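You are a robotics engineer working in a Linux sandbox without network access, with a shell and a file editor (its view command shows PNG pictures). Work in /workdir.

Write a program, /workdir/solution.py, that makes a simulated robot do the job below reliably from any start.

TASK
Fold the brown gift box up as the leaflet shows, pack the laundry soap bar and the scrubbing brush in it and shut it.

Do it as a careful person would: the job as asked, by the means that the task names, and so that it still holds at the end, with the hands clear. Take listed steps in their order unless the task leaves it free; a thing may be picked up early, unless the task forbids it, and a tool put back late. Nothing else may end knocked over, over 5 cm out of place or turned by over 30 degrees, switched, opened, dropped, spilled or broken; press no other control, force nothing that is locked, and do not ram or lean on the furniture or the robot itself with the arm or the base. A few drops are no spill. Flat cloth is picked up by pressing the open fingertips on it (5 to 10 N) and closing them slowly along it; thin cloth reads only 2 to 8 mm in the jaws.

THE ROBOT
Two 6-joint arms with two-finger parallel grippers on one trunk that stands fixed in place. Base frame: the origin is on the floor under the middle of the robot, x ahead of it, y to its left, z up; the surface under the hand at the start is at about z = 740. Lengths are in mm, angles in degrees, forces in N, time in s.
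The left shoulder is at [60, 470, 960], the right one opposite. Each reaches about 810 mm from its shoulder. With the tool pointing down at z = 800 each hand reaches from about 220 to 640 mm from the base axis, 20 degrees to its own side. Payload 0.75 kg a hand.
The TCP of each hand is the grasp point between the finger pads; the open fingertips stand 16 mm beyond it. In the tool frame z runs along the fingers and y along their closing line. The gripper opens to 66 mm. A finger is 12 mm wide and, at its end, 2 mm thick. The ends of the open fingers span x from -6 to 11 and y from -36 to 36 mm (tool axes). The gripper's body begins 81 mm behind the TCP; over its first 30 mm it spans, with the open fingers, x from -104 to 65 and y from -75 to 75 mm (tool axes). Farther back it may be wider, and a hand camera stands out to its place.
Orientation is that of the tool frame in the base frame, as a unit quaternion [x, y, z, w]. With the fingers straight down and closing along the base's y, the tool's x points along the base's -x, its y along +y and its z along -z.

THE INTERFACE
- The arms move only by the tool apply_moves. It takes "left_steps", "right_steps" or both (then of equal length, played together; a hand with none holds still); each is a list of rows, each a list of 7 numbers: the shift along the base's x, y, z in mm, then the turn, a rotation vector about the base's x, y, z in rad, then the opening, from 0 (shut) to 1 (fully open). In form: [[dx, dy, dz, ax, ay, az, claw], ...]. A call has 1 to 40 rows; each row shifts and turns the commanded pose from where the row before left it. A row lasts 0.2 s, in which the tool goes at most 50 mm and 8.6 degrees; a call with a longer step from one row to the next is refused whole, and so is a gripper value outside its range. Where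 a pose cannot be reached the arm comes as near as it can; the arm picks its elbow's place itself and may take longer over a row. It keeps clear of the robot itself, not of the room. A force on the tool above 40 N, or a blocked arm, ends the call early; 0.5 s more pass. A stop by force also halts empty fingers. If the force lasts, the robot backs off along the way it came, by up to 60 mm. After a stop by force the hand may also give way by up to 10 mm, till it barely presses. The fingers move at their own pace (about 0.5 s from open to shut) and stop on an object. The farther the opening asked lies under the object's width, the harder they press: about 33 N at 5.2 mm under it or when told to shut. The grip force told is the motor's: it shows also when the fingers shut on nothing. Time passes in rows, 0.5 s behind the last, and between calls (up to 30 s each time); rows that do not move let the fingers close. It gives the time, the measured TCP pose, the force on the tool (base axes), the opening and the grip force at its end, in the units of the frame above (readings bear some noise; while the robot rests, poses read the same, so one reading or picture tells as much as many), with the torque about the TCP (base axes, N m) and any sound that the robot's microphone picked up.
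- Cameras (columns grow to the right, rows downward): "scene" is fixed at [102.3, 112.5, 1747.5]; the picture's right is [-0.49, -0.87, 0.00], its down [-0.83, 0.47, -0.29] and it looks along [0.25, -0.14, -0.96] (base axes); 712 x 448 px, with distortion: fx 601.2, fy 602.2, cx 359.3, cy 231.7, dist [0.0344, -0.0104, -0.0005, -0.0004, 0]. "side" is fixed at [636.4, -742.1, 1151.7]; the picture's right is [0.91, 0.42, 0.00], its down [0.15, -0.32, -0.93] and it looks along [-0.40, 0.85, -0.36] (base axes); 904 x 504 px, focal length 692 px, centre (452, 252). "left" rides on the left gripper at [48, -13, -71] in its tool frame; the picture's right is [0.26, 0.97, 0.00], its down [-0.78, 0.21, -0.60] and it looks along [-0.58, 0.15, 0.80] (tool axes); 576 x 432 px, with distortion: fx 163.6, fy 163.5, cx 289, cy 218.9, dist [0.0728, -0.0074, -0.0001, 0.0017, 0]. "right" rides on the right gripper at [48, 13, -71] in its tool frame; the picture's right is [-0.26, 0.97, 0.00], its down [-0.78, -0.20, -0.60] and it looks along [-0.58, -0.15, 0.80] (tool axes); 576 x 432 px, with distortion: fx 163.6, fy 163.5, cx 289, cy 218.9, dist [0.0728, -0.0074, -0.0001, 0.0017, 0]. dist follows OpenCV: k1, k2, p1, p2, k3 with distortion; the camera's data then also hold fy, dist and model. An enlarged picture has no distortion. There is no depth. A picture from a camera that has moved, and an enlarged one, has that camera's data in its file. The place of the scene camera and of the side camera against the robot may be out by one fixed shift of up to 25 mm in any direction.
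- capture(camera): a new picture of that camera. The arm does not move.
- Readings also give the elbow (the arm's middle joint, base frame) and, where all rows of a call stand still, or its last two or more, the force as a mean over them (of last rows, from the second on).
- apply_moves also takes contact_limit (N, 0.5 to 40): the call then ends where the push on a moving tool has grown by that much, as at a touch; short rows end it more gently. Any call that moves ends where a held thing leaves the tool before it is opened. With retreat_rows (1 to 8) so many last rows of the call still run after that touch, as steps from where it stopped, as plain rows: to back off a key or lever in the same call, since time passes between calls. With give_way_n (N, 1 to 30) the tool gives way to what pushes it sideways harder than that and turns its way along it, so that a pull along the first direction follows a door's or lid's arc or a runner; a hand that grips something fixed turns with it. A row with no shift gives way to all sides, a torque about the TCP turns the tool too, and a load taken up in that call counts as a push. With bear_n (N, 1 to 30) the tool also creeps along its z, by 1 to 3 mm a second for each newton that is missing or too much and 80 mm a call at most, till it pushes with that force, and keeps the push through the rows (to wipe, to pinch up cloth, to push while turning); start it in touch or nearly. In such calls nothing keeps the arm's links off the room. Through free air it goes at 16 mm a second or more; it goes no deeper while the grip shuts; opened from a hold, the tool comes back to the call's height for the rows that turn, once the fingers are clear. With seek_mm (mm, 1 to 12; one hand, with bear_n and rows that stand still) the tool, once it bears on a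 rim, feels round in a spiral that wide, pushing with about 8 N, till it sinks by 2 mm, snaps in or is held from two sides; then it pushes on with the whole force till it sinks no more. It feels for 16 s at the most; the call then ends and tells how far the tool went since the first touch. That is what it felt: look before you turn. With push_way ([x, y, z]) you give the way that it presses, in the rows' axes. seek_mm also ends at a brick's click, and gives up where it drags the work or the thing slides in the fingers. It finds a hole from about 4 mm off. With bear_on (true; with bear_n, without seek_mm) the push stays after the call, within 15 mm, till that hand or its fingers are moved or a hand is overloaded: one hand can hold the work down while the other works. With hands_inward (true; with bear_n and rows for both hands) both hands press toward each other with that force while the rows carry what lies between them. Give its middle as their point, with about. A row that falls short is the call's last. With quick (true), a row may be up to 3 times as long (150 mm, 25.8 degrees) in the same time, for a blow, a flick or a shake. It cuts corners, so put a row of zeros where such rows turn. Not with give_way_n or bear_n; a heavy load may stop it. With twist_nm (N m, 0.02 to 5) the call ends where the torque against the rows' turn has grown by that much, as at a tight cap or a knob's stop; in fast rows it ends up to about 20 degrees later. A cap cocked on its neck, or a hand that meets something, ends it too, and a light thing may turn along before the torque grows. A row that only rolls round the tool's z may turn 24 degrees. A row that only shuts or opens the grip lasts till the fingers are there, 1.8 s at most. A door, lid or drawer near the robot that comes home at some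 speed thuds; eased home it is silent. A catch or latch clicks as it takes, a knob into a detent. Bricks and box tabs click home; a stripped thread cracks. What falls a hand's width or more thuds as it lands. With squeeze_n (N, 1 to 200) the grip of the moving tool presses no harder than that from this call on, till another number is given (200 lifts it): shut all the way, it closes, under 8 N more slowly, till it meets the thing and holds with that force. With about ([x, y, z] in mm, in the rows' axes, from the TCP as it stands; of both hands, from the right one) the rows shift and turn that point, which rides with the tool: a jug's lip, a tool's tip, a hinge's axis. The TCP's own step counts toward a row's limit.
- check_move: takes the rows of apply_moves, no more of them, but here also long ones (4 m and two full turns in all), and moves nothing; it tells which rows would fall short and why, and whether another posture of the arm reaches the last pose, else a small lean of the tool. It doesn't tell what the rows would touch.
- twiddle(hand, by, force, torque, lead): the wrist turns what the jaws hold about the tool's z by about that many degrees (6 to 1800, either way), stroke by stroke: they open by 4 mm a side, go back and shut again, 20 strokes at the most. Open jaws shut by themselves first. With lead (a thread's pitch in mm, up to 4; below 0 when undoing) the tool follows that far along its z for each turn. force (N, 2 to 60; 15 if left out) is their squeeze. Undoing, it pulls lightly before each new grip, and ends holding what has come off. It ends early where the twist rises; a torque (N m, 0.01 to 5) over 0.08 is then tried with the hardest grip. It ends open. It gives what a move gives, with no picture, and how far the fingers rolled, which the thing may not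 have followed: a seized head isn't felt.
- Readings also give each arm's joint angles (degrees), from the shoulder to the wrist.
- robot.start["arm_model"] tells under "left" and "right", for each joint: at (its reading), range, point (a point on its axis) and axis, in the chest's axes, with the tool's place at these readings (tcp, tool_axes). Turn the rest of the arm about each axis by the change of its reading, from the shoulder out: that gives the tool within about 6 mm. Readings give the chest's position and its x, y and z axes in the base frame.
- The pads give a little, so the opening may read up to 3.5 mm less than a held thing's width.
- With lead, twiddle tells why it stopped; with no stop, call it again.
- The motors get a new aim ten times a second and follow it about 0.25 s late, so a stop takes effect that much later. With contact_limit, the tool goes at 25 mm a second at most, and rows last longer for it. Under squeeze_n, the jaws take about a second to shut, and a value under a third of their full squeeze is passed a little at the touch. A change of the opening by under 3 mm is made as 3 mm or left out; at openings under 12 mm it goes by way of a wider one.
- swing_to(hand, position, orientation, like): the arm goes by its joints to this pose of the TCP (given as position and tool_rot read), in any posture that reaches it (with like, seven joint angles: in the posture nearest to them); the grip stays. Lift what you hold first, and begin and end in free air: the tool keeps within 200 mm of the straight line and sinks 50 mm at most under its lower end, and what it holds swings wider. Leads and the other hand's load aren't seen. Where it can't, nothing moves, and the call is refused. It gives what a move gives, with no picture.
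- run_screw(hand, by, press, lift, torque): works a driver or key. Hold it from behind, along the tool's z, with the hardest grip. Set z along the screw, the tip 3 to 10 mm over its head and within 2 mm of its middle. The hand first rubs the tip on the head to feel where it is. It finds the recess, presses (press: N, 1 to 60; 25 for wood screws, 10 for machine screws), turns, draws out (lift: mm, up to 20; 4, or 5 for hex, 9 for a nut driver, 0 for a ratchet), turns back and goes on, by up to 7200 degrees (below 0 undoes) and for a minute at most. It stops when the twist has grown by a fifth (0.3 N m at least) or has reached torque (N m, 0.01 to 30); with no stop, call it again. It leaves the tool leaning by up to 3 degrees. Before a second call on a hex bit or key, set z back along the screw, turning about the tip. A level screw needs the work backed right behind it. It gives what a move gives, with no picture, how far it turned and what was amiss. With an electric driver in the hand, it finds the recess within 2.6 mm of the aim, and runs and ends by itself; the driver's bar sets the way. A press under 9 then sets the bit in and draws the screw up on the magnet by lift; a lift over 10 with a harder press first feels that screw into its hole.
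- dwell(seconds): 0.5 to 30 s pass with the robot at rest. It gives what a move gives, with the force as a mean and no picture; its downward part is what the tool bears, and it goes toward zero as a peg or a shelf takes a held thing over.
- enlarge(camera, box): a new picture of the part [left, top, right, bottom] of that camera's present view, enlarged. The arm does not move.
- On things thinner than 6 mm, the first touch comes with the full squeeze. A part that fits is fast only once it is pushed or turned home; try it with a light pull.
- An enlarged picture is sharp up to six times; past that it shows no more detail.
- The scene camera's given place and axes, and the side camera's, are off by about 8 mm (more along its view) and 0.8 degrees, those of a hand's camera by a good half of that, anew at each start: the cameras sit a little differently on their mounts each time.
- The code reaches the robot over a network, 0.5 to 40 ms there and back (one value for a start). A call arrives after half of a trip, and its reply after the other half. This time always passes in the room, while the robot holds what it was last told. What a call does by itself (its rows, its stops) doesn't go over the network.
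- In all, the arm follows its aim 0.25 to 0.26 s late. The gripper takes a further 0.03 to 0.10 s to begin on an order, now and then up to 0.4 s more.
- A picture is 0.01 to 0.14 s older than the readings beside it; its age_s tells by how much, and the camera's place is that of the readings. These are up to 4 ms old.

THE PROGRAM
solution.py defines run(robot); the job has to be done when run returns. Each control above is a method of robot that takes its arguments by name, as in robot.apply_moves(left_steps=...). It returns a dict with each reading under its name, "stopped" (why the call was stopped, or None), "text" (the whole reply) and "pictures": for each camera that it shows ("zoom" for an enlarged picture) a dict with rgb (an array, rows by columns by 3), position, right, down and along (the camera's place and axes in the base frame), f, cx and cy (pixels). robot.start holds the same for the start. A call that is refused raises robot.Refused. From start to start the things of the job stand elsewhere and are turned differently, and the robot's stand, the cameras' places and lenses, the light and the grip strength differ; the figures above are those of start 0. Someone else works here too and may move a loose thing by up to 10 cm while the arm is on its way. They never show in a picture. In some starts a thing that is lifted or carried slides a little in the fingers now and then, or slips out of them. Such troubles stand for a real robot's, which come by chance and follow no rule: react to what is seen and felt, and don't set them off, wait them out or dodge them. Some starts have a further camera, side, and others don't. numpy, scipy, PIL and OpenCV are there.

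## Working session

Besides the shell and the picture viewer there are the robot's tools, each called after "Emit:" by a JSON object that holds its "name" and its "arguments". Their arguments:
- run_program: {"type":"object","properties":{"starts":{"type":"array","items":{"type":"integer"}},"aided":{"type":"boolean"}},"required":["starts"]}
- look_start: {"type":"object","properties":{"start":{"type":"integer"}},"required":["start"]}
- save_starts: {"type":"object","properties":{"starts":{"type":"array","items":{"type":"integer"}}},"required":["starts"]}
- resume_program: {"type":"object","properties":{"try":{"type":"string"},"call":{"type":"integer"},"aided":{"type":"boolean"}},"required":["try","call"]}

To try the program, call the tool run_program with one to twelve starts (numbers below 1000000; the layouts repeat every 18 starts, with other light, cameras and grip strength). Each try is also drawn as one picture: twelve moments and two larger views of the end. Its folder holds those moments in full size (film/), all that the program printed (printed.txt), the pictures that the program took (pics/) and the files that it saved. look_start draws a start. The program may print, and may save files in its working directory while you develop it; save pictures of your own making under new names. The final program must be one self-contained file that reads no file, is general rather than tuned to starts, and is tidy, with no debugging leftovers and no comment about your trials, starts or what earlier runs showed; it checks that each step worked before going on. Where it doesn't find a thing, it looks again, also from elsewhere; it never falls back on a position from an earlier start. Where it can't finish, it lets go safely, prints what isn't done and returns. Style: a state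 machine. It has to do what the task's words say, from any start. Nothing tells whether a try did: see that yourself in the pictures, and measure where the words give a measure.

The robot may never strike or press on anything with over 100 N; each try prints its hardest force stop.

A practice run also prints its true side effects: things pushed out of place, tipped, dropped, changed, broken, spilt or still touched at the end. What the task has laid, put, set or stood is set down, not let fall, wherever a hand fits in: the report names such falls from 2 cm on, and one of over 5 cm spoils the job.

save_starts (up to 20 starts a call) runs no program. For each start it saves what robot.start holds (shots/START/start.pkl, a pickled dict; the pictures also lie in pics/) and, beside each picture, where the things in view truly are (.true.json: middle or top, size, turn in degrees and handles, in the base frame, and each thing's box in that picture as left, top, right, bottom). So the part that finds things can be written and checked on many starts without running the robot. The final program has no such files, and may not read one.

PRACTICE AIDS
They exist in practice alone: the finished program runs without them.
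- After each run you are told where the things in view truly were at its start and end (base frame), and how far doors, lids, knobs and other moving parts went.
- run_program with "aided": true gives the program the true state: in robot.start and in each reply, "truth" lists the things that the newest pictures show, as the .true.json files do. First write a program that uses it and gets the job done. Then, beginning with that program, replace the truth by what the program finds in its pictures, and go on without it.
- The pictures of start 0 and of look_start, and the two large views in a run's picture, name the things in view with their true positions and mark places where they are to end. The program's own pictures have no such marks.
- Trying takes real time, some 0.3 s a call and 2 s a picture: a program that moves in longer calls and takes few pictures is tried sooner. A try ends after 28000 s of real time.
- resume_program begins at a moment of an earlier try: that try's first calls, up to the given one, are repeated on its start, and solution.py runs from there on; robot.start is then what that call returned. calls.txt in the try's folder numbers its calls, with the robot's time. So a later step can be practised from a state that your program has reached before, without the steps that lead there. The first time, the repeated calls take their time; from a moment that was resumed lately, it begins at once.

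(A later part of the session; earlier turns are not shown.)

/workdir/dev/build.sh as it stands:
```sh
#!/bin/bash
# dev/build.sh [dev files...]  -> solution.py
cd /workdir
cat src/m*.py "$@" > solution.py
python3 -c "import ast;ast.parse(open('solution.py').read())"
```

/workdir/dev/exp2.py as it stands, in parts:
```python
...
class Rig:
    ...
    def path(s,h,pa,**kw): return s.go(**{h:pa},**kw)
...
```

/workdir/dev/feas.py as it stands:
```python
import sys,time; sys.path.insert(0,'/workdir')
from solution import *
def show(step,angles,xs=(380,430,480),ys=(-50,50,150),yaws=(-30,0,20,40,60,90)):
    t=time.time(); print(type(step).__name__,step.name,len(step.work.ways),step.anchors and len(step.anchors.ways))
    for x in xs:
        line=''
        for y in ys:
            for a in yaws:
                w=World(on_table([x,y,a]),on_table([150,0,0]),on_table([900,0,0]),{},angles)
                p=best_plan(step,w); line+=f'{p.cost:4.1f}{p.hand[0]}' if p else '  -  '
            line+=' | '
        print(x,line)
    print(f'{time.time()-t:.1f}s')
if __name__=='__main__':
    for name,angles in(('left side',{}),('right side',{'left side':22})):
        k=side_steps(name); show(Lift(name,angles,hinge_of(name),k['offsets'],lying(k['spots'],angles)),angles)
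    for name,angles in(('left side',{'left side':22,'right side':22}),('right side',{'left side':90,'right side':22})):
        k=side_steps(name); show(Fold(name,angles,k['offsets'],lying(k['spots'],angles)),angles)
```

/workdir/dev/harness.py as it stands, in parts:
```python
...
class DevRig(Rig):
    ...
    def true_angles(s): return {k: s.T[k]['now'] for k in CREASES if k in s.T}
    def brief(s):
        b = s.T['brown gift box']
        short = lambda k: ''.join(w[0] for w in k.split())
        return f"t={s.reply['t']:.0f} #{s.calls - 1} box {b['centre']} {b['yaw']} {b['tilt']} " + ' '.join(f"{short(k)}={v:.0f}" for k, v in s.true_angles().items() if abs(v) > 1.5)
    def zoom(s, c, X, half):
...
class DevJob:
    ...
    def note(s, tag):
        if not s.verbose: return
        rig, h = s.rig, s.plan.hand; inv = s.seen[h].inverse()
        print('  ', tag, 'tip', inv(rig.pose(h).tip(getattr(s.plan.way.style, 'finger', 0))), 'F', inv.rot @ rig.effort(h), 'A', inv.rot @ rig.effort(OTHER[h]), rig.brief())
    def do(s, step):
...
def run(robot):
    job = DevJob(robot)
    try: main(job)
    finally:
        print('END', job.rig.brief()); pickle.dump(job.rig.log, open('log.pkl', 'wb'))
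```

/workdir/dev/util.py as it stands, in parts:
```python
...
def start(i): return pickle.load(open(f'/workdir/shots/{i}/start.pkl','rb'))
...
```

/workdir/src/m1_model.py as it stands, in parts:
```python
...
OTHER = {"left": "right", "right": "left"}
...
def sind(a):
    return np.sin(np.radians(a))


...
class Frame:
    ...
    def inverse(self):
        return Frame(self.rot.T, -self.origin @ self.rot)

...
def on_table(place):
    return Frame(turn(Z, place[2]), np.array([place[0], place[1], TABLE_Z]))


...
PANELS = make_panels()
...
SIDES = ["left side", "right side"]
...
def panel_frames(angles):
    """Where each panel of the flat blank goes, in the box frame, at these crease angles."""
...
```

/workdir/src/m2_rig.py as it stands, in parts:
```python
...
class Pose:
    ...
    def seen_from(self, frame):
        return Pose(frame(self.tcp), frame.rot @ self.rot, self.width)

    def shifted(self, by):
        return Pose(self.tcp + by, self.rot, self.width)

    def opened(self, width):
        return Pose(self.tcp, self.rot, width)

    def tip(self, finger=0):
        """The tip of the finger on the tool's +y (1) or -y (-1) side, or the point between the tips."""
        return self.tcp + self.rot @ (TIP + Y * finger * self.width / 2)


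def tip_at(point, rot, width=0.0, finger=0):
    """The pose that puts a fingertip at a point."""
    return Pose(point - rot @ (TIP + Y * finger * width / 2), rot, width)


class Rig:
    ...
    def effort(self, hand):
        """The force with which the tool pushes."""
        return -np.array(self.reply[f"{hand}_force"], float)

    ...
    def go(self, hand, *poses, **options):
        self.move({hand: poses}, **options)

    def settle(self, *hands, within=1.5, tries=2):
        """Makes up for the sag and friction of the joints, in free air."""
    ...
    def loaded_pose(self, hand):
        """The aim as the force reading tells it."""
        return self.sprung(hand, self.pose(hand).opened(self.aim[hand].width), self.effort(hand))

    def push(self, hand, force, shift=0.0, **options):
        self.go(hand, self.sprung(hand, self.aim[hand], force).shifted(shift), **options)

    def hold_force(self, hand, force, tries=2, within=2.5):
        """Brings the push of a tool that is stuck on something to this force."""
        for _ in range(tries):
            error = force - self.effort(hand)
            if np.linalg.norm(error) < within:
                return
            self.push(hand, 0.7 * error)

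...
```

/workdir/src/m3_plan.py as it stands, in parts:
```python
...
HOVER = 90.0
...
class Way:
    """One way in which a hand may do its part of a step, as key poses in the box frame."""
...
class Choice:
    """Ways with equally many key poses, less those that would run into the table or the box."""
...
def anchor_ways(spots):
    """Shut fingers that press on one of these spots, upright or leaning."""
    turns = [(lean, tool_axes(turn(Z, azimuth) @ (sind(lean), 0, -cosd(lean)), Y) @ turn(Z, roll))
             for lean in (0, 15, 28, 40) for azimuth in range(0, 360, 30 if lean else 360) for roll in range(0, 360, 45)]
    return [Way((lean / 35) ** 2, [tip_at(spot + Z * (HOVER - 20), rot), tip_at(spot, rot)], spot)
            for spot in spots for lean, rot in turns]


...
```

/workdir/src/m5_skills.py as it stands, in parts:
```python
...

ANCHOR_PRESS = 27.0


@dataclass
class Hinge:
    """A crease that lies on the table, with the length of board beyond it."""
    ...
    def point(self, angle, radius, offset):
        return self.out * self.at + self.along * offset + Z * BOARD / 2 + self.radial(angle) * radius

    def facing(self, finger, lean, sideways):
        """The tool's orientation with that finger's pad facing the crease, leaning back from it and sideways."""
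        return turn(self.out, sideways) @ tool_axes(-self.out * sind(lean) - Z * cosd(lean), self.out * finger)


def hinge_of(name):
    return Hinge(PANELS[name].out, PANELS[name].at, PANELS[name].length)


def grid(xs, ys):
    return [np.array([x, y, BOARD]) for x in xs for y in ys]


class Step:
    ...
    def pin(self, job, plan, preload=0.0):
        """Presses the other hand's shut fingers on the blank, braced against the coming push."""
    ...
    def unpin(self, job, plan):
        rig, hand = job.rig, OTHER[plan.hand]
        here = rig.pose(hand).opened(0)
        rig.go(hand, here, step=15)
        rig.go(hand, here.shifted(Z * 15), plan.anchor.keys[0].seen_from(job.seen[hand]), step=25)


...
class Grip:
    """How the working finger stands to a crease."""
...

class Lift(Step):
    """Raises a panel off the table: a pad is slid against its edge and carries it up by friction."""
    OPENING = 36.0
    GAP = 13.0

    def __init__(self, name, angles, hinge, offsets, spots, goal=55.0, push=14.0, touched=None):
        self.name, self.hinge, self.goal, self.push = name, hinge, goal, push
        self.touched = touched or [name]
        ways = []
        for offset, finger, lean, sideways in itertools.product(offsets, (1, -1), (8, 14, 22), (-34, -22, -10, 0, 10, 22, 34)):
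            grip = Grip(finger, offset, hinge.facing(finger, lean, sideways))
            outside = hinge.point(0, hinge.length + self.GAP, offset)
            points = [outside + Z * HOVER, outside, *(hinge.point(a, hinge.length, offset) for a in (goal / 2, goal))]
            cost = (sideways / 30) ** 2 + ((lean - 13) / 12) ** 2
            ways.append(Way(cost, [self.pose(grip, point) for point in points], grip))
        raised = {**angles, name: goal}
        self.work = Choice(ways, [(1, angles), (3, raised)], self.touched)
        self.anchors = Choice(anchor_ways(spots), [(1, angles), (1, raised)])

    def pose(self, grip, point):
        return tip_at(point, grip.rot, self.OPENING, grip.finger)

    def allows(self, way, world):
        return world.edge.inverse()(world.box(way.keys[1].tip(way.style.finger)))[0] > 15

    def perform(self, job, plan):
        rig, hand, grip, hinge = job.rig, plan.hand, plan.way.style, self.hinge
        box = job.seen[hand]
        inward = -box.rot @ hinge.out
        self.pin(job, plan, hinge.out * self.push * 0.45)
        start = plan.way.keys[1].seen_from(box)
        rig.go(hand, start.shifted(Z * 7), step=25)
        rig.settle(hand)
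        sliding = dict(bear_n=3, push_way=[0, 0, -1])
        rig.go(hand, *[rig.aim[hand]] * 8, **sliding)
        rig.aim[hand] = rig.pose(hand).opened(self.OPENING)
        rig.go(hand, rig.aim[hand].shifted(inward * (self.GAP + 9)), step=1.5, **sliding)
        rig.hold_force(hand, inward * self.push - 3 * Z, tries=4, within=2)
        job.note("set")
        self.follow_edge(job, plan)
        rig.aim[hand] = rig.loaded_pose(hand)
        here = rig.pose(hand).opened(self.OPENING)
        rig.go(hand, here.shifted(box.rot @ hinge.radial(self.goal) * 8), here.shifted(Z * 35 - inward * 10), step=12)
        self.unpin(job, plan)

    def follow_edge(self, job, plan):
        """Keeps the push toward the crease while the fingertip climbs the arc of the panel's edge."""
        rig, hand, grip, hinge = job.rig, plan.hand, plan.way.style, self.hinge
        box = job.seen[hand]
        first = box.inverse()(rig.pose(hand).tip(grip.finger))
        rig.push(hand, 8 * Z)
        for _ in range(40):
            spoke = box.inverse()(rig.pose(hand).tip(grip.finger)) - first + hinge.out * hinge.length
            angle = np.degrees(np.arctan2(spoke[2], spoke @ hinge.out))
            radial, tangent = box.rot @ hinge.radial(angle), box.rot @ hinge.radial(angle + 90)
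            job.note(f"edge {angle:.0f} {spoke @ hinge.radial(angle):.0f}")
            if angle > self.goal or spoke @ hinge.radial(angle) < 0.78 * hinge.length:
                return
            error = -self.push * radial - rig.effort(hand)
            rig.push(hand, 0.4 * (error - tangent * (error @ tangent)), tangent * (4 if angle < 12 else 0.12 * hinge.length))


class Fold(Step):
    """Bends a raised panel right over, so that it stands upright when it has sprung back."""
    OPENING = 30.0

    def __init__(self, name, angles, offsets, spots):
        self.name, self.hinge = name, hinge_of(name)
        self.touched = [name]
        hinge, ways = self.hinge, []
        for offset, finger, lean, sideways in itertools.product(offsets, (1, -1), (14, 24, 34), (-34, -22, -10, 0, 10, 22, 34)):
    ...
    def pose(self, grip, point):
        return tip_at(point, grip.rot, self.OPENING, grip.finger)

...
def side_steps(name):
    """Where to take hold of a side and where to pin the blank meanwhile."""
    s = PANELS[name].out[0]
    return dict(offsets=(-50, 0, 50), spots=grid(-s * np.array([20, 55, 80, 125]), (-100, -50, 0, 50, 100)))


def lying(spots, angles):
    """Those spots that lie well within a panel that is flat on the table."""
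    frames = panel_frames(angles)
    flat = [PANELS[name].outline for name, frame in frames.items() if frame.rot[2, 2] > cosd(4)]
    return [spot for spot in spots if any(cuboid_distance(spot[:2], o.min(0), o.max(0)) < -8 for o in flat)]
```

Emit:
{"name": "run_program", "arguments": {"starts": [15], "aided": true}}

```text
start 15: the program ran to its end; ended at 67 s after 57 calls; force stops 0; side effects: none; picture: runs/022_start15/film.png
truly, at the start (base frame, mm): brown gift box middle [398.0, 58.0, 741.0], turned 38.0 degrees; laundry soap bar middle [357.0, -330.0, 754.0], turned 12.0 degrees; brown gift box inside top [397.0, 60.0, 743.0], turned 38.0 degrees; scrubbing brush middle [336.0, -225.0, 755.0], turned 8.0 degrees; brown gift box back wall middle [333.0, 141.0, 741.0], turned to -0.0 degrees (shut 90.0, open 0.0); brown gift box left back ear middle [240.0, 65.0, 741.0], turned to 0.0 degrees (shut 90.0, open 0.0); brown gift box left side middle [303.0, -16.0, 741.0], turned to 0.0 degrees (shut 90.0, open 0.0); brown gift box lid middle [271.0, 220.0, 741.0], turned to -0.0 degrees (shut 90.0, open 0.0); brown gift box right back ear middle [429.0, 213.0, 741.0], turned to 0.0 degrees (shut 90.0, open 0.0); brown gift box right side middle [493.0, 133.0, 741.0], turned to -0.0 degrees (shut 90.0, open 0.0); brown gift box left lid wing middle [184.0, 156.0, 741.0], turned to 0.0 degrees (shut 90.0, open 0.0); brown gift box left front ear middle [367.0, -96.0, 741.0], turned to -0.0 degrees (shut 90.0, open 0.0); brown gift box front wall middle [463.0, -24.0, 741.0], turned to -0.0 degrees (shut 90.0, open 0.0); brown gift box right lid wing middle [355.0, 290.0, 741.0], turned to 0.0 degrees (shut 90.0, open 0.0); brown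 gift box wall top middle [483.0, -50.0, 741.0], turned to -0.0 degrees (shut 90.0, open 0.0); brown gift box right front ear middle [556.0, 52.0, 741.0], turned to -0.0 degrees (shut 90.0, open 0.0)
truly, at the end (base frame, mm): brown gift box middle [394.0, 59.0, 742.0], turned 39.0 degrees; laundry soap bar middle [357.0, -330.0, 754.0], turned 12.0 degrees; brown gift box inside top [393.0, 60.0, 743.0], turned 39.0 degrees; scrubbing brush middle [336.0, -225.0, 755.0], turned 8.0 degrees; brown gift box left side middle [301.0, -17.0, 744.0], turned to 4.6 degrees (shut 90.0, open 0.0); brown gift box right side middle [488.0, 135.0, 742.0], turned to 0.1 degrees (shut 90.0, open 0.0); brown gift box left back ear middle [237.0, 63.0, 744.0], turned to 0.0 degrees (shut 90.0, open 0.0); brown gift box right back ear middle [423.0, 214.0, 742.0], turned to 0.0 degrees (shut 90.0, open 0.0); brown gift box back wall middle [328.0, 141.0, 742.0], turned to 0.0 degrees (shut 90.0, open 0.0); brown gift box left front ear middle [366.0, -96.0, 744.0], turned to 0.0 degrees (shut 90.0, open 0.0); brown gift box right front ear middle [552.0, 55.0, 742.0], turned to 0.0 degrees (shut 90.0, open 0.0); brown gift box front wall middle [461.0, -23.0, 742.0], turned to 0.0 degrees (shut 90.0, open 0.0); brown gift box left lid wing middle [179.0, 153.0, 742.0], turned to 0.0 degrees (shut 90.0, open 0.0); brown gift box wall top middle [481.0, -48.0, 742.0], turned to -0.0 degrees (shut 90.0, open 0.0); brown gift box right lid wing middle [348.0, 290.0, 742.0], turned to 0.0 degrees (shut 90.0, open 0.0); brown gift box lid middle [265.0, 218.0, 742.0], turned to -0.0 degrees (shut 90.0, open 0.0)
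truly, parts that move: brown gift box back wall turns from 90 (shut) to 0 (open) degrees: -0 at the start, -0 to -0 on the way, 0 at the end; brown gift box left back ear turns from 90 (shut) to 0 (open) degrees: 0 at the start, 0 to 0 on the way, 0 at the end; brown gift box left side turns from 90 (shut) to 0 (open) degrees: 0 at the start, 0 to 15.6 on the way, 4.6 at the end; brown gift box lid turns from 90 (shut) to 0 (open) degrees: -0 at the start, -0 to -0 on the way, -0 at the end; brown gift box right back ear turns from 90 (shut) to 0 (open) degrees: 0 at the start, 0 to 0 on the way, 0 at the end; brown gift box right side turns from 90 (shut) to 0 (open) degrees: -0 at the start, -0 to 14.1 on the way, 0.1 at the end; brown gift box left lid wing turns from 90 (shut) to 0 (open) degrees: 0 at the start, 0 to 0 on the way, 0 at the end; brown gift box left front ear turns from 90 (shut) to 0 (open) degrees: -0 at the start, -0 to -0 on the way, 0 at the end
ox [398.0, 58.0, 741.0] 38.0 0 ls=2
   edge 2 57 tip [-146.2  -50.3    4.7] F [10.1 -2.   3.4] A [ -5.2   1.6 -28.2] t=24 #18 box [398.0, 58.0, 741.0] 38.0 0 ls=2
   edge 3 57 tip [-146.1  -50.5    5.8] F [10.5 -1.2  4.2] A [ -7.8   1.7 -26.8] t=25 #19 box [398.0, 58.0, 741.0] 38.0 0 ls=3
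   edge 5 57 tip [-146.   -50.6    7.5] F [10.7 -0.8  5.6] A [ -7.3   0.7 -26.6] t=26 #20 box [398.0, 58.0, 741.0] 38.0 0 ls=5
   edge 8 57 tip [-145.5  -50.7   11.2] F [13.2  0.5  5.1] A [ -6.9   1.7 -27.4] t=26 #21 box [398.0, 58.0, 741.0] 38.0 0 ls=8
   edge 12 57 tip [-144.9  -50.7   14.3] F [14.1 -0.6  4.7] A [ -5.8   2.9 -26.2] t=27 #22 box [398.0, 58.0, 741.0] 38.0 0 ls=11
   edge 16 56 tip [-143.8  -50.9   18.2] F [16.1  0.5  4.6] A [ -7.1   1.8 -25. ] t=28 #23 box [398.0, 58.0, 741.0] 38.0 0 ls=16
   edge 50 49 tip [-120.6  -58.4   40. ] F [-1.6 -0.   3.1] A [ -6.4  -2.1 -29.7] t=28 #24 box [398.0, 58.0, 741.0] 38.0 0 ls=5
   edge 67 50 tip [-108.5  -63.1   48.9] F [2.  2.  1.4] A [ -5.   -1.3 -29.1] t=29 #25 box [398.0, 58.0, 741.0] 38.0 0 ls=5
   done t=33 #28 box [397.0, 60.0, 742.0] 38.0 0 ls=5
== Lift right side left cost 0.2 way 0.0 z [-2.4  0.  -9.7] tip [144.3  50.    5.8] anchor [-80.   50.    2.8] [ 2.2  1.3 -9.7] 0.0s
   set tip [146.2  48.4   1.9] F [-14.5   0.1  -2.5] A [ 12.3   3.4 -31.4] t=58 #44 box [396.0, 60.0, 741.0] 38.0 0 ls=5
   edge 1 57 tip [145.9  48.9   2.9] F [-14.3  -4.    0.2] A [ 11.9   3.7 -30.7] t=58 #45 box [396.0, 60.0, 741.0] 39.0 0 ls=5
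   edge 1 57 tip [145.8  49.8   2.8] F [-16.3   2.7   2. ] A [ 12.8   2.8 -33.9] t=59 #46 box [396.0, 60.0, 741.0] 39.0 0 ls=5
   edge 1 56 tip [145.4  50.9   3.2] F [-15.5   2.3   3.8] A [ 12.7   3.1 -32. ] t=60 #47 box [396.0, 61.0, 741.0] 39.0 0 ls=5
   edge 5 56 tip [145.   51.4   6.5] F [-14.8   1.8   2.9] A [ 11.8   2.6 -33.5] t=61 #48 box [395.0, 61.0, 741.0] 39.0 0 ls=5 rs=4
   edge 8 56 tip [144.9  51.5   9.4] F [-14.6   4.8   4.3] A [ 10.9   1.9 -30.7] t=61 #49 box [395.0, 61.0, 741.0] 39.0 0 ls=5 rs=8
   edge 10 56 tip [144.3  51.6  12. ] F [-12.8  -1.1   4.5] A [ 12.4   2.7 -28.2] t=62 #50 box [395.0, 61.0, 741.0] 39.0 0 ls=5 rs=10
   edge 15 56 tip [143.5  51.7  16.2] F [-13.3  -0.4   3.8] A [ 11.7   2.1 -30.5] t=63 #51 box [395.0, 61.0, 741.0] 39.0 0 ls=5 rs=14
   edge 123 26 tip [74.9 34.8 23.3] F [0.8 6.4 3.1] A [  8.6   2.1 -25.3] t=64 #52 box [395.0, 61.0, 741.0] 39.0 0 ls=5
   done t=67 #55 box [394.0, 59.0, 742.0] 39.0 0 ls=5
END t=67 #57 box [394.0, 59.0, 742.0] 39.0 0 ls=5
```

```bash
cd /workdir; python3 - <<'EOF'
p='src/m5_skills.py'
s=open(p).read()
s=s.replace("tangent * (4 if angle < 12 else 0.12 * hinge.length))","tangent * np.clip(0.003 * angle, 0.08, 0.13) * hinge.length, step=2.5)")
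s=s.replace("goal=55.0, push=14.0","goal=55.0, push=20.0")
s=s.replace("""            job.note(f"edge {angle:.0f} {spoke @ hinge.radial(angle):.0f}")
            if angle > self.goal or spoke @ hinge.radial(angle) < 0.78 * hinge.length:
                return
""","""            job.note(f"edge {angle:.0f} {spoke @ hinge.radial(angle):.0f}")
            if angle > self.goal or spoke @ hinge.radial(angle) < 0.78 * hinge.length or -rig.effort(hand) @ radial < 0.25 * self.push:
                return
""")
open(p,'w').write(s)
EOF
cat >> dev/t1.py <<'EOF'

class Margin(Lift):
    def follow_edge(self, job, plan):
        self.goal = 22; Lift.follow_edge(self, job, plan)
        rig, hand = job.rig, plan.hand
        radial = job.seen[hand].rot @ self.hinge.radial(24); tangent = job.seen[hand].rot @ self.hinge.radial(114)
        for k in range(16):
            rig.push(hand, 1.3 * radial, tangent * 0.8, step=2.5); job.note('ease')
            if rig.true_angles()[self.name] < 15: break
def main(job):
    job.world.edge = on_table((206, 0, 0)); job.world.leaflet = on_table((674, -12, 12))
    for name, kind in zip(SIDES, (Lift, Margin)):
        k = side_steps(name); a = job.world.angles
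        job.do(kind(name, a, hinge_of(name), k['offsets'], lying(k['spots'], a)))
    for name in SIDES:
        k = side_steps(name); a = job.world.angles
        if a[name] < 6: continue
        job.do(Fold(name, a, k['offsets'], lying(k['spots'], a)))
    job.rig.zoom('side', job.world.box([0, 0, 30]), 200)
EOF
sed -i 's/^        print(.  ., tag, .tip., inv/        print("  ", tag, "tip", inv/' dev/harness.py
python3 - <<'EOF'
p='/workdir/dev/harness.py'
s=open(p).read()
s=s.replace("""return f"t={s.reply['t']:.0f} #{s.calls - 1} box {b['centre']} {b['yaw']} {b['tilt']} \"""","""return f"t={s.reply['t']:.0f} #{s.calls - 1} ({b['centre'][0]:.0f},{b['centre'][1]:.0f},{b['yaw']:.0f}{'^%d' % b['tilt'] if b['tilt'] else ''}) \"""")
s=s.replace("""inv(rig.pose(h).tip(getattr(s.plan.way.style, 'finger', 0))), 'F', inv.rot @ rig.effort(h), 'A', inv.rot @ rig.effort(OTHER[h])""","""I(inv(rig.pose(h).tip(getattr(s.plan.way.style, 'finger', 0)))), 'F', I(inv.rot @ rig.effort(h)), 'A', I(inv.rot @ rig.effort(OTHER[h]))""")
s=s.replace("ROOMS = ","I = lambda v: ','.join(f'{x:.0f}' for x in v)\nROOMS = ")
s=s.replace("""        print('END', job.rig.brief());""","""        print('END', job.rig.brief()); print(' ' * 2600);""")
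open(p,'w').write(s)
EOF
dev/build.sh dev/harness.py dev/t1.py
```

```text
(no output)
```

Emit:
{"name": "run_program", "arguments": {"starts": [15], "aided": true}}

```text
start 15: the program crashed; ended at 59 s after 45 calls; force stops 0; side effects: gift box left side is still touched; picture: runs/023_start15/film.png
truly, at the start (base frame, mm): brown gift box middle [398.0, 58.0, 741.0], turned 38.0 degrees; laundry soap bar middle [357.0, -330.0, 754.0], turned 12.0 degrees; brown gift box inside top [397.0, 60.0, 743.0], turned 38.0 degrees; scrubbing brush middle [336.0, -225.0, 755.0], turned 8.0 degrees; brown gift box back wall middle [333.0, 141.0, 741.0], turned to -0.0 degrees (shut 90.0, open 0.0); brown gift box left back ear middle [240.0, 65.0, 741.0], turned to 0.0 degrees (shut 90.0, open 0.0); brown gift box left side middle [303.0, -16.0, 741.0], turned to 0.0 degrees (shut 90.0, open 0.0); brown gift box lid middle [271.0, 220.0, 741.0], turned to -0.0 degrees (shut 90.0, open 0.0); brown gift box right back ear middle [429.0, 213.0, 741.0], turned to 0.0 degrees (shut 90.0, open 0.0); brown gift box right side middle [493.0, 133.0, 741.0], turned to -0.0 degrees (shut 90.0, open 0.0); brown gift box left lid wing middle [184.0, 156.0, 741.0], turned to 0.0 degrees (shut 90.0, open 0.0); brown gift box left front ear middle [367.0, -96.0, 741.0], turned to -0.0 degrees (shut 90.0, open 0.0); brown gift box front wall middle [463.0, -24.0, 741.0], turned to -0.0 degrees (shut 90.0, open 0.0); brown gift box right lid wing middle [355.0, 290.0, 741.0], turned to 0.0 degrees (shut 90.0, open 0.0); brown gift box wall top middle [483.0, -50.0, 741.0], turned to -0.0 degrees (shut 90.0, open 0.0); brown gift box right front ear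 middle [556.0, 52.0, 741.0], turned to -0.0 degrees (shut 90.0, open 0.0)
truly, at the end (base frame, mm): brown gift box middle [394.0, 58.0, 742.0], turned 41.0 degrees; laundry soap bar middle [357.0, -330.0, 754.0], turned 12.0 degrees; brown gift box inside top [393.0, 60.0, 743.0], turned 41.0 degrees; scrubbing brush middle [336.0, -225.0, 755.0], turned 8.0 degrees; brown gift box left side middle [303.0, -20.0, 742.0], turned to 0.1 degrees (shut 90.0, open 0.0); brown gift box right side middle [486.0, 137.0, 742.0], turned to 0.2 degrees (shut 90.0, open 0.0); brown gift box right back ear middle [419.0, 214.0, 742.0], turned to 0.1 degrees (shut 90.0, open 0.0); brown gift box left back ear middle [237.0, 58.0, 742.0], turned to 0.4 degrees (shut 90.0, open 0.0); brown gift box left front ear middle [370.0, -98.0, 742.0], turned to 0.1 degrees (shut 90.0, open 0.0); brown gift box back wall middle [326.0, 138.0, 742.0], turned to 0.0 degrees (shut 90.0, open 0.0); brown gift box right front ear middle [552.0, 59.0, 742.0], turned to 0.0 degrees (shut 90.0, open 0.0); brown gift box right lid wing middle [341.0, 287.0, 742.0], turned to 0.0 degrees (shut 90.0, open 0.0); brown gift box left lid wing middle [176.0, 146.0, 741.0], turned to 0.0 degrees (shut 90.0, open 0.0); brown gift box front wall middle [463.0, -22.0, 742.0], turned to 0.1 degrees (shut 90.0, open 0.0); brown gift box lid middle [261.0, 214.0, 742.0], turned to -0.1 degrees (shut 90.0, open 0.0); brown gift box wall top middle [484.0, -46.0, 742.0], turned to -0.0 degrees (shut 90.0, open 0.0)
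truly, parts that move: brown gift box back wall turns from 90 (shut) to 0 (open) degrees: -0 at the start, -0 to 0.2 on the way, 0 at the end; brown gift box left back ear turns from 90 (shut) to 0 (open) degrees: 0 at the start, 0 to 0.4 on the way, 0.4 at the end; brown gift box left side turns from 90 (shut) to 0 (open) degrees: 0 at the start, 0 to 3.7 on the way, 0.1 at the end; brown gift box lid turns from 90 (shut) to 0 (open) degrees: -0 at the start, -0.1 to -0 on the way, -0.1 at the end; brown gift box right back ear turns from 90 (shut) to 0 (open) degrees: 0 at the start, 0 to 0.1 on the way, 0.1 at the end; brown gift box right side turns from 90 (shut) to 0 (open) degrees: -0 at the start, -0.1 to 0.2 on the way, 0.2 at the end; brown gift box left lid wing turns from 90 (shut) to 0 (open) degrees: 0 at the start, 0 to 0 on the way, 0 at the end; brown gift box left front ear turns from 90 (shut) to 0 (open) degrees: -0 at the start, -0 to 0.1 on the way, 0.1 at the end
                                                                                                                                                                                                                                                                                                                                                                                                                                                                                                                                                                                                                                                                                                                                                                                     
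Traceback (most recent call last):
  File "solution.py", line 806, in run
    try: main(job)
         ~~~~^^^^^
  File "solution.py", line 846, in main
    job.do(kind(name, a, hinge_of(name), k['offsets'], lying(k['spots'], a)))
    ~~~~~~^^^^^^^^^^^^^^^^^^^^^^^^^^^^^^^^^^^^^^^^^^^^^^^^^^^^^^^^^^^^^^^^^^^
  File "solution.py", line 801, in do
    step.perform(s, plan)
    ~~~~~~~~~~~~^^^^^^^^^
  File "solution.py", line 672, in perform
    self.follow_edge(job, plan)
    ~~~~~~~~~~~~~~~~^^^^^^^^^^^
  File "solution.py", line 836, in follow_edge
    self.goal = 22; Lift.follow_edge(self, job, plan)
                    ~~~~~~~~~~~~~~~~^^^^^^^^^^^^^^^^^
  File "solution.py", line 692, in follow_edge
    rig.push(hand, 0.4 * (error - tangent * (error @ tangent)), tangent * np.clip(0.003 * angle, 0.08, 0.13) * hinge.length, step=2.5)
    ~~~~~~~~^^^^^^^^^^^^^^^^^^^^^^^^^^^^^^^^^^^^^^^^^^^^^^^^^^^^^^^^^^^^^^^^^^^^^^^^^^^^^^^^^^^^^^^^^^^^^^^^^^^^^^^^^^^^^^^^^^^^^^^^^^
  File "solution.py", line 358, in push
    self.go(hand, self.sprung(hand, self.aim[hand], force).shifted(shift), **options)
    ~~~~~~~^^^^^^^^^^^^^^^^^^^^^^^^^^^^^^^^^^^^^^^^^^^^^^^^^^^^^^^^^^^^^^^^^^^^^^^^^^
  File "solution.py", line 334, in go
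    self.move({hand: poses}, **options)
    ~~~~~~~~~^^^^^^^^^^^^^^^^^^^^^^^^^^
  File "solution.py", line 331, in move
    raise Trouble(reply["stopped"])
<run_path>.Trouble: stopped in row 1 (left hand): the arm was blocked (hand on something outside); the commanded pose is now the measured one
```

```bash
cd /workdir; cat > dev/pr.sh <<'EOF'
#!/bin/bash
# last run's prints, optionally grepped
d=$(ls -d /workdir/runs/${RUN}* | tail -1); echo $d
grep -v '^ *$' $d/printed.txt | grep -E "${1:-.}" | cut -c1-${W:-170}
EOF
chmod +x dev/pr.sh; dev/pr.sh
```

```text
/workdir/runs/023_start15
== Lift left side right cost 0.2 way 0.0 z [ 2.4  0.  -9.7] tip [-144.3  -50.     5.8] anchor [ 55.  -50.    2.8] [-0.  -2.6 -9.7] 0.1s
   set tip -146,-50,3 F 16,-0,-0 A -9,-2,-25 t=23 #17 (398,58,38) 
   edge 1 57 tip -146,-51,3 F 22,1,-2 A -9,-1,-26 t=24 #18 (398,58,39) 
   edge 1 57 tip -146,-51,3 F 16,0,1 A -9,-3,-26 t=25 #19 (398,58,39) 
   edge 3 56 tip -145,-53,5 F 17,-1,3 A -9,-2,-25 t=26 #20 (398,58,39) ls=3
   edge 4 56 tip -145,-54,6 F 16,-1,5 A -9,-2,-24 t=27 #21 (399,58,39) ls=4
   edge 38 37 tip -118,-69,26 F -2,1,2 A -9,-5,-29 t=28 #22 (399,58,40) 
   done t=32 #25 (398,59,40) 
== Margin right side left cost 0.0 way 0.0 z [-2.4  0.  -9.7] tip [144.3  50.    5.8] anchor [-125.    50.     2.8] [  0.   0. -10.] 0.1s
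   set tip 145,45,2 F -20,0,-4 A 10,1,-29 t=54 #39 (397,58,40) 
   edge 0 57 tip 145,46,2 F -19,-3,-0 A 11,2,-28 t=54 #40 (396,58,40) 
   edge 0 57 tip 145,46,2 F -22,5,3 A 11,2,-28 t=55 #41 (396,58,40) 
   edge 1 56 tip 144,48,3 F -21,2,4 A 11,2,-30 t=56 #42 (395,59,41) 
   edge 5 56 tip 144,48,7 F -21,-0,3 A 11,1,-30 t=58 #43 (395,59,41^1) 
   edge 10 57 tip 144,48,12 F -22,2,2 A 11,1,-29 t=58 #44 (395,59,41^2) ls=2
   NOTE stops so far: 1
   NOTE stopped in row 1 (left hand): the arm was blocked (hand on something outside); the commanded pose is now the measured one
END t=59 #45 (394,58,41^1) 
Traceback (most recent call last):
  File "solution.py", line 806, in run
    try: main(job)
         ~~~~^^^^^
  File "solution.py", line 846, in main
    job.do(kind(name, a, hinge_of(name), k['offsets'], lying(k['spots'], a)))
    ~~~~~~^^^^^^^^^^^^^^^^^^^^^^^^^^^^^^^^^^^^^^^^^^^^^^^^^^^^^^^^^^^^^^^^^^^
  File "solution.py", line 801, in do
    step.perform(s, plan)
    ~~~~~~~~~~~~^^^^^^^^^
  File "solution.py", line 672, in perform
    self.follow_edge(job, plan)
    ~~~~~~~~~~~~~~~~^^^^^^^^^^^
  File "solution.py", line 836, in follow_edge
    self.goal = 22; Lift.follow_edge(self, job, plan)
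                    ~~~~~~~~~~~~~~~~^^^^^^^^^^^^^^^^^
  File "solution.py", line 692, in follow_edge
    rig.push(hand, 0.4 * (error - tangent * (error @ tangent)), tangent * np.clip(0.003 * angle, 0.08, 0.13) * hinge.length, step=2.5)
    ~~~~~~~~^^^^^^^^^^^^^^^^^^^^^^^^^^^^^^^^^^^^^^^^^^^^^^^^^^^^^^^^^^^^^^^^^^^^^^^^^^^^^^^^^^^^^^^^^^^^^^^^^^^^^^^^^^^^^^^^^^^^^^^^^^
  File "solution.py", line 358, in push
    self.go(hand, self.sprung(hand, self.aim[hand], force).shifted(shift), **options)
    ~~~~~~~^^^^^^^^^^^^^^^^^^^^^^^^^^^^^^^^^^^^^^^^^^^^^^^^^^^^^^^^^^^^^^^^^^^^^^^^^^
  File "solution.py", line 334, in go
    self.move({hand: poses}, **options)
    ~~~~~~~~~^^^^^^^^^^^^^^^^^^^^^^^^^^
  File "solution.py", line 331, in move
    raise Trouble(reply["stopped"])
<run_path>.Trouble: stopped in row 1 (left hand): the arm was blocked (hand on something outside); the commanded pose is now the measured one
```

```bash
cd /workdir
python3 - <<'EOF'
p='/workdir/src/m5_skills.py'
s=open(p).read()
a=s.index("class Lift(Step):"); b=s.index("class Fold(Step):")
s=s[:a]+'''class Lift(Step):
    """Bends a crease for the first time, by the longest lever: the far edge of all that lies beyond it."""
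    OPENING = 36.0
    GAP = 13.0
    push = 13.0

    def __init__(self, name, angles, hinge, edge, offsets, spots, goal):
        self.name, self.hinge, self.goal = name, hinge, goal
        self.touched = [edge]
        self.start = edge_of(edge, angles)
        self.flat = self.start[2] < 7
        ways = []
        leans = (8, 14, 22) if self.flat else (16, 24, 32)
        for offset, finger, lean, sideways in itertools.product(offsets, (1, -1), leans, SIDEWAYS):
            grip = Grip(finger, offset, hinge.facing(finger, lean, sideways))
            outside = hinge.point(0, hinge.length + self.GAP, offset)
            points = [outside + Z * HOVER, outside, *(hinge.point(a, hinge.length, offset) for a in (goal / 2, goal))]
            cost = (sideways / 30) ** 2 + ((lean - leans[1]) / 12) ** 2
            ways.append(Way(cost, [self.pose(grip, point) for point in points], grip))
        self.work = Choice(ways, [(1, angles)], self.touched)
        holds = [way for way in anchor_ways(spots) if way.keys[1].rot[:, 2] @ hinge.out > -sind(60 - goal)]
        self.anchors = Choice(holds, [(1, {**angles, name: 0})])
        if not self.flat:
            self.push = 3.0

    def pose(self, grip, point):
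        return tip_at(point, grip.rot, self.OPENING, grip.finger)

    def allows(self, way, world):
        return not self.flat or world.edge.inverse()(world.box(way.keys[1].tip(way.style.finger)))[0] > 15

    def perform(self, job, plan):
        rig, hand, grip, hinge = job.rig, plan.hand, plan.way.style, self.hinge
        box = job.seen[hand]
        self.pin(job, plan, hinge.out * self.push * 0.45)
        rig.go(hand, plan.way.keys[1].shifted(Z * 7).seen_from(box), step=25)
        rig.settle(hand)
        if self.flat:
            self.slide_to_edge(job, plan)
            self.follow_edge(job, plan)
        else:
            arc = [self.pose(grip, hinge.point(a, hinge.length - 16, grip.offset)).seen_from(box)
                   for a in np.arange(1, self.goal, 4)]
            rig.go(hand, *arc, step=18)
            job.note("top")
            rig.go(hand, *arc[:2:-1], step=25)
        job.note("down")
        here = rig.pose(hand).opened(self.OPENING)
        rig.go(hand, here.shifted(box.rot @ hinge.out * 35), step=15)
        rig.go(hand, rig.aim[hand].shifted(Z * 45))
        job.note("off")
        self.unpin(job, plan)

    def slide_to_edge(self, job, plan):
        rig, hand = job.rig, plan.hand
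        inward = -job.seen[hand].rot @ self.hinge.out
        sliding = dict(bear_n=3, push_way=[0, 0, -1])
        rig.go(hand, *[rig.aim[hand]] * 8, **sliding)
        rig.aim[hand] = rig.pose(hand).opened(self.OPENING)
        rig.go(hand, rig.aim[hand].shifted(inward * (self.GAP + 9)), step=1.5, **sliding)
        rig.hold_force(hand, inward * self.push - 3 * Z, tries=4, within=2)

    def follow_edge(self, job, plan):
        """Carries the edge up its arc and part of the way back by friction, pushing toward the crease."""
        rig, hand, grip, hinge = job.rig, plan.hand, plan.way.style, self.hinge
        box = job.seen[hand]
        first = box.inverse()(rig.pose(hand).tip(grip.finger))
        rig.push(hand, 6 * Z)
        way = 1
        for _ in range(60):
            spoke = box.inverse()(rig.pose(hand).tip(grip.finger)) - first + hinge.out * hinge.length
            angle = np.degrees(np.arctan2(spoke[2], spoke @ hinge.out))
            radial, tangent = box.rot @ hinge.radial(angle), box.rot @ hinge.radial(angle + 90)
            job.note(f"edge {angle:.0f} {spoke @ hinge.radial(angle):.0f}")
            way = -1 if angle > self.goal else way
            if spoke @ hinge.radial(angle) < 0.85 * hinge.length or (way < 0 and angle < 0.6 * self.goal):
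                break
            error = -self.push * radial - rig.effort(hand)
            stride = np.clip(5 + 0.4 * spoke[2], 5, 0.09 * hinge.length)
            rig.push(hand, 0.35 * (error - tangent * (error @ tangent)), way * stride * tangent, step=6)
        rig.aim[hand] = rig.loaded_pose(hand)
        rig.go(hand, rig.pose(hand).opened(self.OPENING), step=15)


'''+s[b:]
s=s.replace("(-34, -22, -10, 0, 10, 22, 34)","SIDEWAYS").replace("ANCHOR_PRESS = 27.0\n","ANCHOR_PRESS = 27.0\nSIDEWAYS = (-34, -22, -10, 0, 10, 22, 34)\n")
s=s.replace('''def grid(xs, ys):''','''def edge_of(name, angles):
    """The middle of a panel's outer edge."""
    panel = PANELS[name]
    return panel_frames(angles)[name](panel.out * (panel.at + panel.length))


def grid(xs, ys):''')
s+='''

def lift_for_side(name, angles):
    """Pins a side and tilts the rest of the blank up by the opposite side."""
    panel, opposite = PANELS[name], SIDES[1 - SIDES.index(name)]
    hinge = Hinge(-panel.out, -panel.at, 2 * panel.at + panel.length)
    spots = grid([panel.out[0] * (panel.at + 18)], (-50, 0, 50))
    return Lift(name, angles, hinge, opposite, (-50, 0, 50), spots, 42)
'''
s=s.replace("grid(-s * np.array([20, 55, 80, 125])","grid(-s * np.array([20, 45, 70])")
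s=s.replace("""        rig.go(hand, here.shifted(Z * 15), plan.anchor.keys[0].seen_from(job.seen[hand]), step=25)""","""        rig.go(hand, here.shifted(Z * 20), step=5)
        rig.go(hand, plan.anchor.keys[0].seen_from(job.seen[hand]), step=25)""")
open(p,'w').write(s)
p='/workdir/dev/t1.py'
s=open(p).read()
s=s[:s.index("def main(job):")]+'''
def main(job):
    job.world.edge = on_table((206, 0, 0)); job.world.leaflet = on_table((674, -12, 12))
    for name in SIDES:
        job.do(lift_for_side(name, job.world.angles))
    for name in SIDES:
        k = side_steps(name); a = job.world.angles
        if a[name] < 6: continue
        job.do(Fold(name, a, k['offsets'], lying(k['spots'], a)))
    job.rig.zoom('side', job.world.box([0, 0, 30]), 200)
'''
open(p,'w').write(s)
p='/workdir/dev/harness.py'
s=open(p).read()
s=s.replace("""    try: main(job)
    finally:""","""    try: main(job)
    except Exception:
        import traceback; print(traceback.format_exc()[-700:])
    finally:""")
open(p,'w').write(s)
EOF
dev/build.sh dev/harness.py dev/t1.py; python3 - <<'EOF'
import sys; sys.path.insert(0,'/workdir/dev')
from feas import *
show(lift_for_side('left side',{}),{})
show(lift_for_side('right side',{'left side':18}),{'left side':18})
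EOF
```

```text
Lift left side 126 669
380  0.3r 3.0r 1.5l 0.2l 0.0l 0.0l |  0.7r 3.0l 0.5l 0.1l 0.0l 0.0l |  2.2r 3.0l 1.0l 0.3l 0.2l 0.3l | 
430  0.7r  -   2.6l 0.6l 0.1l 0.0l |  1.6r  -   1.2l 0.3l 0.0l 0.0l |   -   6.6l 2.0l 0.8l 0.7l 0.5l | 
480  1.6r  -    -   1.5l 0.5l 0.1l |  2.7r  -   3.3l 0.7l 0.3l 0.2l |   -    -   4.4l 1.6l 0.9l 0.8l | 
0.4s
Lift right side 126 669
380  1.5l  -    -   1.7r 0.6r 0.1r |  2.7l  -    -   0.7r 0.6r 0.0r |  3.3l  -    -   0.3r 0.7r 0.3r | 
430  0.6l  -   1.7r 1.1r 0.7r 0.1r |  1.5l  -   0.9r 0.2r 0.4r 0.0r |  3.5l  -   1.0r 0.9r 1.1r 0.7r | 
480  0.4l 1.9l 1.9r 1.3r 0.7r 0.2r |  1.3l 1.9r 1.1r 0.4r 0.3r 0.0r |   -   2.2r 1.8r 1.8r 1.9r 1.5r | 
0.3s
```

Emit:
{"name": "run_program", "arguments": {"starts": [15], "aided": true}}

```text
start 15: the program ran to its end; ended at 79 s after 65 calls; force stops 0; side effects: none; picture: runs/024_start15/film.png
truly, at the start (base frame, mm): brown gift box middle [398.0, 58.0, 741.0], turned 38.0 degrees; laundry soap bar middle [357.0, -330.0, 754.0], turned 12.0 degrees; brown gift box inside top [397.0, 60.0, 743.0], turned 38.0 degrees; scrubbing brush middle [336.0, -225.0, 755.0], turned 8.0 degrees; brown gift box back wall middle [333.0, 141.0, 741.0], turned to -0.0 degrees (shut 90.0, open 0.0); brown gift box left back ear middle [240.0, 65.0, 741.0], turned to 0.0 degrees (shut 90.0, open 0.0); brown gift box left side middle [303.0, -16.0, 741.0], turned to 0.0 degrees (shut 90.0, open 0.0); brown gift box lid middle [271.0, 220.0, 741.0], turned to -0.0 degrees (shut 90.0, open 0.0); brown gift box right back ear middle [429.0, 213.0, 741.0], turned to 0.0 degrees (shut 90.0, open 0.0); brown gift box right side middle [493.0, 133.0, 741.0], turned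 to -0.0 degrees (shut 90.0, open 0.0); brown gift box left lid wing middle [184.0, 156.0, 741.0], turned to 0.0 degrees (shut 90.0, open 0.0); brown gift box left front ear middle [367.0, -96.0, 741.0], turned to -0.0 degrees (shut 90.0, open 0.0); brown gift box front wall middle [463.0, -24.0, 741.0], turned to -0.0 degrees (shut 90.0, open 0.0); brown gift box right lid wing middle [355.0, 290.0, 741.0], turned to 0.0 degrees (shut 90.0, open 0.0); brown gift box wall top middle [483.0, -50.0, 741.0], turned to -0.0 degrees (shut 90.0, open 0.0); brown gift box right front ear middle [556.0, 52.0, 741.0], turned to -0.0 degrees (shut 90.0, open 0.0)
truly, at the end (base frame, mm): brown gift box middle [396.0, 56.0, 742.0], turned 39.0 degrees; laundry soap bar middle [357.0, -330.0, 754.0], turned 12.0 degrees; brown gift box inside top [395.0, 58.0, 743.0], turned 39.0 degrees; scrubbing brush middle [336.0, -225.0, 755.0], turned 8.0 degrees; brown gift box right side middle [489.0, 132.0, 742.0], turned to 0.0 degrees (shut 90.0, open 0.0); brown gift box right front ear middle [554.0, 52.0, 742.0], turned to 0.2 degrees (shut 90.0, open 0.0); brown gift box front wall middle [462.0, -25.0, 742.0], turned to 0.4 degrees (shut 90.0, open 0.0); brown gift box left front ear middle [367.0, -99.0, 744.0], turned to -0.1 degrees (shut 90.0, open 0.0); brown gift box right back ear middle [425.0, 212.0, 742.0], turned to 0.0 degrees (shut 90.0, open 0.0); brown gift box wall top middle [482.0, -50.0, 742.0], turned to -0.1 degrees (shut 90.0, open 0.0); brown gift box left side middle [303.0, -19.0, 744.0], turned to 5.1 degrees (shut 90.0, open 0.0); brown gift box inner wall middle [502.0, -75.0, 742.0], turned to -0.0 degrees (shut 90.0, open 0.0); brown gift box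 back wall middle [330.0, 138.0, 742.0], turned to 0.0 degrees (shut 90.0, open 0.0); brown gift box left back ear middle [238.0, 61.0, 744.0], turned to 0.5 degrees (shut 90.0, open 0.0); brown gift box right lid wing middle [349.0, 287.0, 742.0], turned to 1.3 degrees (shut 90.0, open 0.0); leaflet middle [771.0, 8.0, 873.0], turned -78.0 degrees
truly, parts that move: brown gift box back wall turns from 90 (shut) to 0 (open) degrees: -0 at the start, -0 to 1.8 on the way, 0 at the end; brown gift box left back ear turns from 90 (shut) to 0 (open) degrees: 0 at the start, 0 to 0.7 on the way, 0.5 at the end; brown gift box left side turns from 90 (shut) to 0 (open) degrees: 0 at the start, 0 to 10.2 on the way, 5.1 at the end; brown gift box lid turns from 90 (shut) to 0 (open) degrees: -0 at the start, -0.6 to 0.1 on the way, -0 at the end; brown gift box right back ear turns from 90 (shut) to 0 (open) degrees: 0 at the start, 0 to 0 on the way, 0 at the end; brown gift box right side turns from 90 (shut) to 0 (open) degrees: -0 at the start, -0 to 6.1 on the way, 0 at the end; brown gift box left lid wing turns from 90 (shut) to 0 (open) degrees: 0 at the start, 0 to 0 on the way, 0 at the end; brown gift box left front ear turns from 90 (shut) to 0 (open) degrees: -0 at the start, -0.1 to 0.1 on the way, -0.1 at the end
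```

```bash
cd /workdir; dev/pr.sh
```

```text
/workdir/runs/024_start15
== Lift left side left cost 0.2 way 0.0 z [-2.4  0.  -9.7] tip [144.3  50.    5.8] anchor [-109.5   50.     2.8] [ 1.3  2.2 -9.7] 0.0s
   edge 0 240 tip 147,47,3 F -13,-4,-0 A 9,1,-34 t=19 #15 (398,58,38) 
   edge 0 240 tip 147,47,3 F -15,4,2 A 9,1,-36 t=20 #16 (398,58,38) 
   edge 1 240 tip 147,50,5 F -15,3,4 A 8,1,-34 t=21 #17 (398,59,38^1) 
   edge 2 240 tip 147,49,10 F -14,0,4 A 8,-0,-35 t=22 #18 (397,59,38^2) ls=2
   edge 4 240 tip 146,49,18 F -15,4,3 A 7,1,-33 t=23 #19 (397,59,38^3) ls=3 rs=2
   edge 7 240 tip 145,49,29 F -11,2,4 A 7,1,-31 t=24 #20 (397,59,38^6) ls=6 rs=3
   edge 10 239 tip 142,49,45 F -12,-1,2 A 8,1,-33 t=25 #21 (397,58,38^9) ls=9 rs=5
   edge 19 188 tip 84,36,64 F -1,2,4 A 8,0,-30 t=26 #22 (398,59,38) 
   down tip 86,36,64 F -0,2,2 A 4,-1,-31 t=27 #23 (398,59,38) 
   off tip 124,36,105 F -0,1,3 A 6,-1,-31 t=29 #25 (398,59,38) 
   done t=33 #28 (396,57,38) 
== Lift right side right cost 0.3 way 0.0 z [ 2.4  0.  -9.7] tip [-144.3  -50.     5.8] anchor [109.5 -50.    2.8] [-0.  -2.6 -9.7] 0.0s
   edge 0 240 tip -146,-51,3 F 17,2,-1 A -4,-2,-26 t=55 #43 (396,57,38) 
   edge 0 240 tip -146,-52,4 F 10,-0,1 A -4,-1,-26 t=56 #44 (397,56,39) 
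   edge 1 240 tip -146,-53,5 F 7,-0,4 A -5,-1,-28 t=57 #45 (397,56,39^1) 
   edge 1 240 tip -146,-53,8 F 10,-1,4 A -4,-2,-27 t=58 #46 (397,56,39^1) 
   edge 3 239 tip -145,-53,14 F 10,-0,5 A -5,-0,-25 t=59 #47 (397,56,39^2) ls=2 rs=2
   edge 5 239 tip -145,-53,24 F 11,-0,4 A -6,0,-24 t=60 #48 (397,56,39^4) ls=4 rs=4
   edge 9 239 tip -143,-53,38 F 13,-1,2 A -5,-1,-24 t=61 #49 (397,56,39^6) bw=2 ls=10 rs=6
   edge 17 224 tip -120,-63,68 F -0,-1,4 A -5,-4,-28 t=63 #50 (397,56,39) ls=5
   edge 24 219 tip -107,-64,91 F -4,-1,2 A -4,-4,-27 t=64 #51 (397,56,39) ls=5
   edge 31 215 tip -91,-69,113 F 0,-1,3 A -4,-4,-28 t=66 #52 (397,56,39) ls=5
   edge 39 217 tip -74,-71,140 F 5,2,0 A -4,-4,-27 t=67 #53 (397,56,39) ls=5
   edge 46 216 tip -57,-77,157 F 7,2,1 A -4,-3,-26 t=68 #54 (397,56,39) ls=5
   edge 38 208 tip -71,-83,130 F -8,-3,1 A -4,-3,-27 t=70 #55 (397,56,39) ls=5
   edge 32 206 tip -82,-86,110 F -8,-2,2 A -3,-3,-28 t=71 #56 (397,56,39) ls=5
   edge 26 204 tip -89,-89,93 F -7,-3,2 A -4,-2,-28 t=72 #57 (397,56,39) ls=5
   down tip -87,-86,94 F -1,0,2 A -4,-4,-27 t=73 #58 (397,56,39) ls=5
   off tip -116,-81,141 F -0,-1,4 A -4,-3,-28 t=75 #60 (397,56,39) ls=5
   done t=79 #63 (396,56,39) ls=5
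END t=79 #65 (396,56,39) ls=5
```

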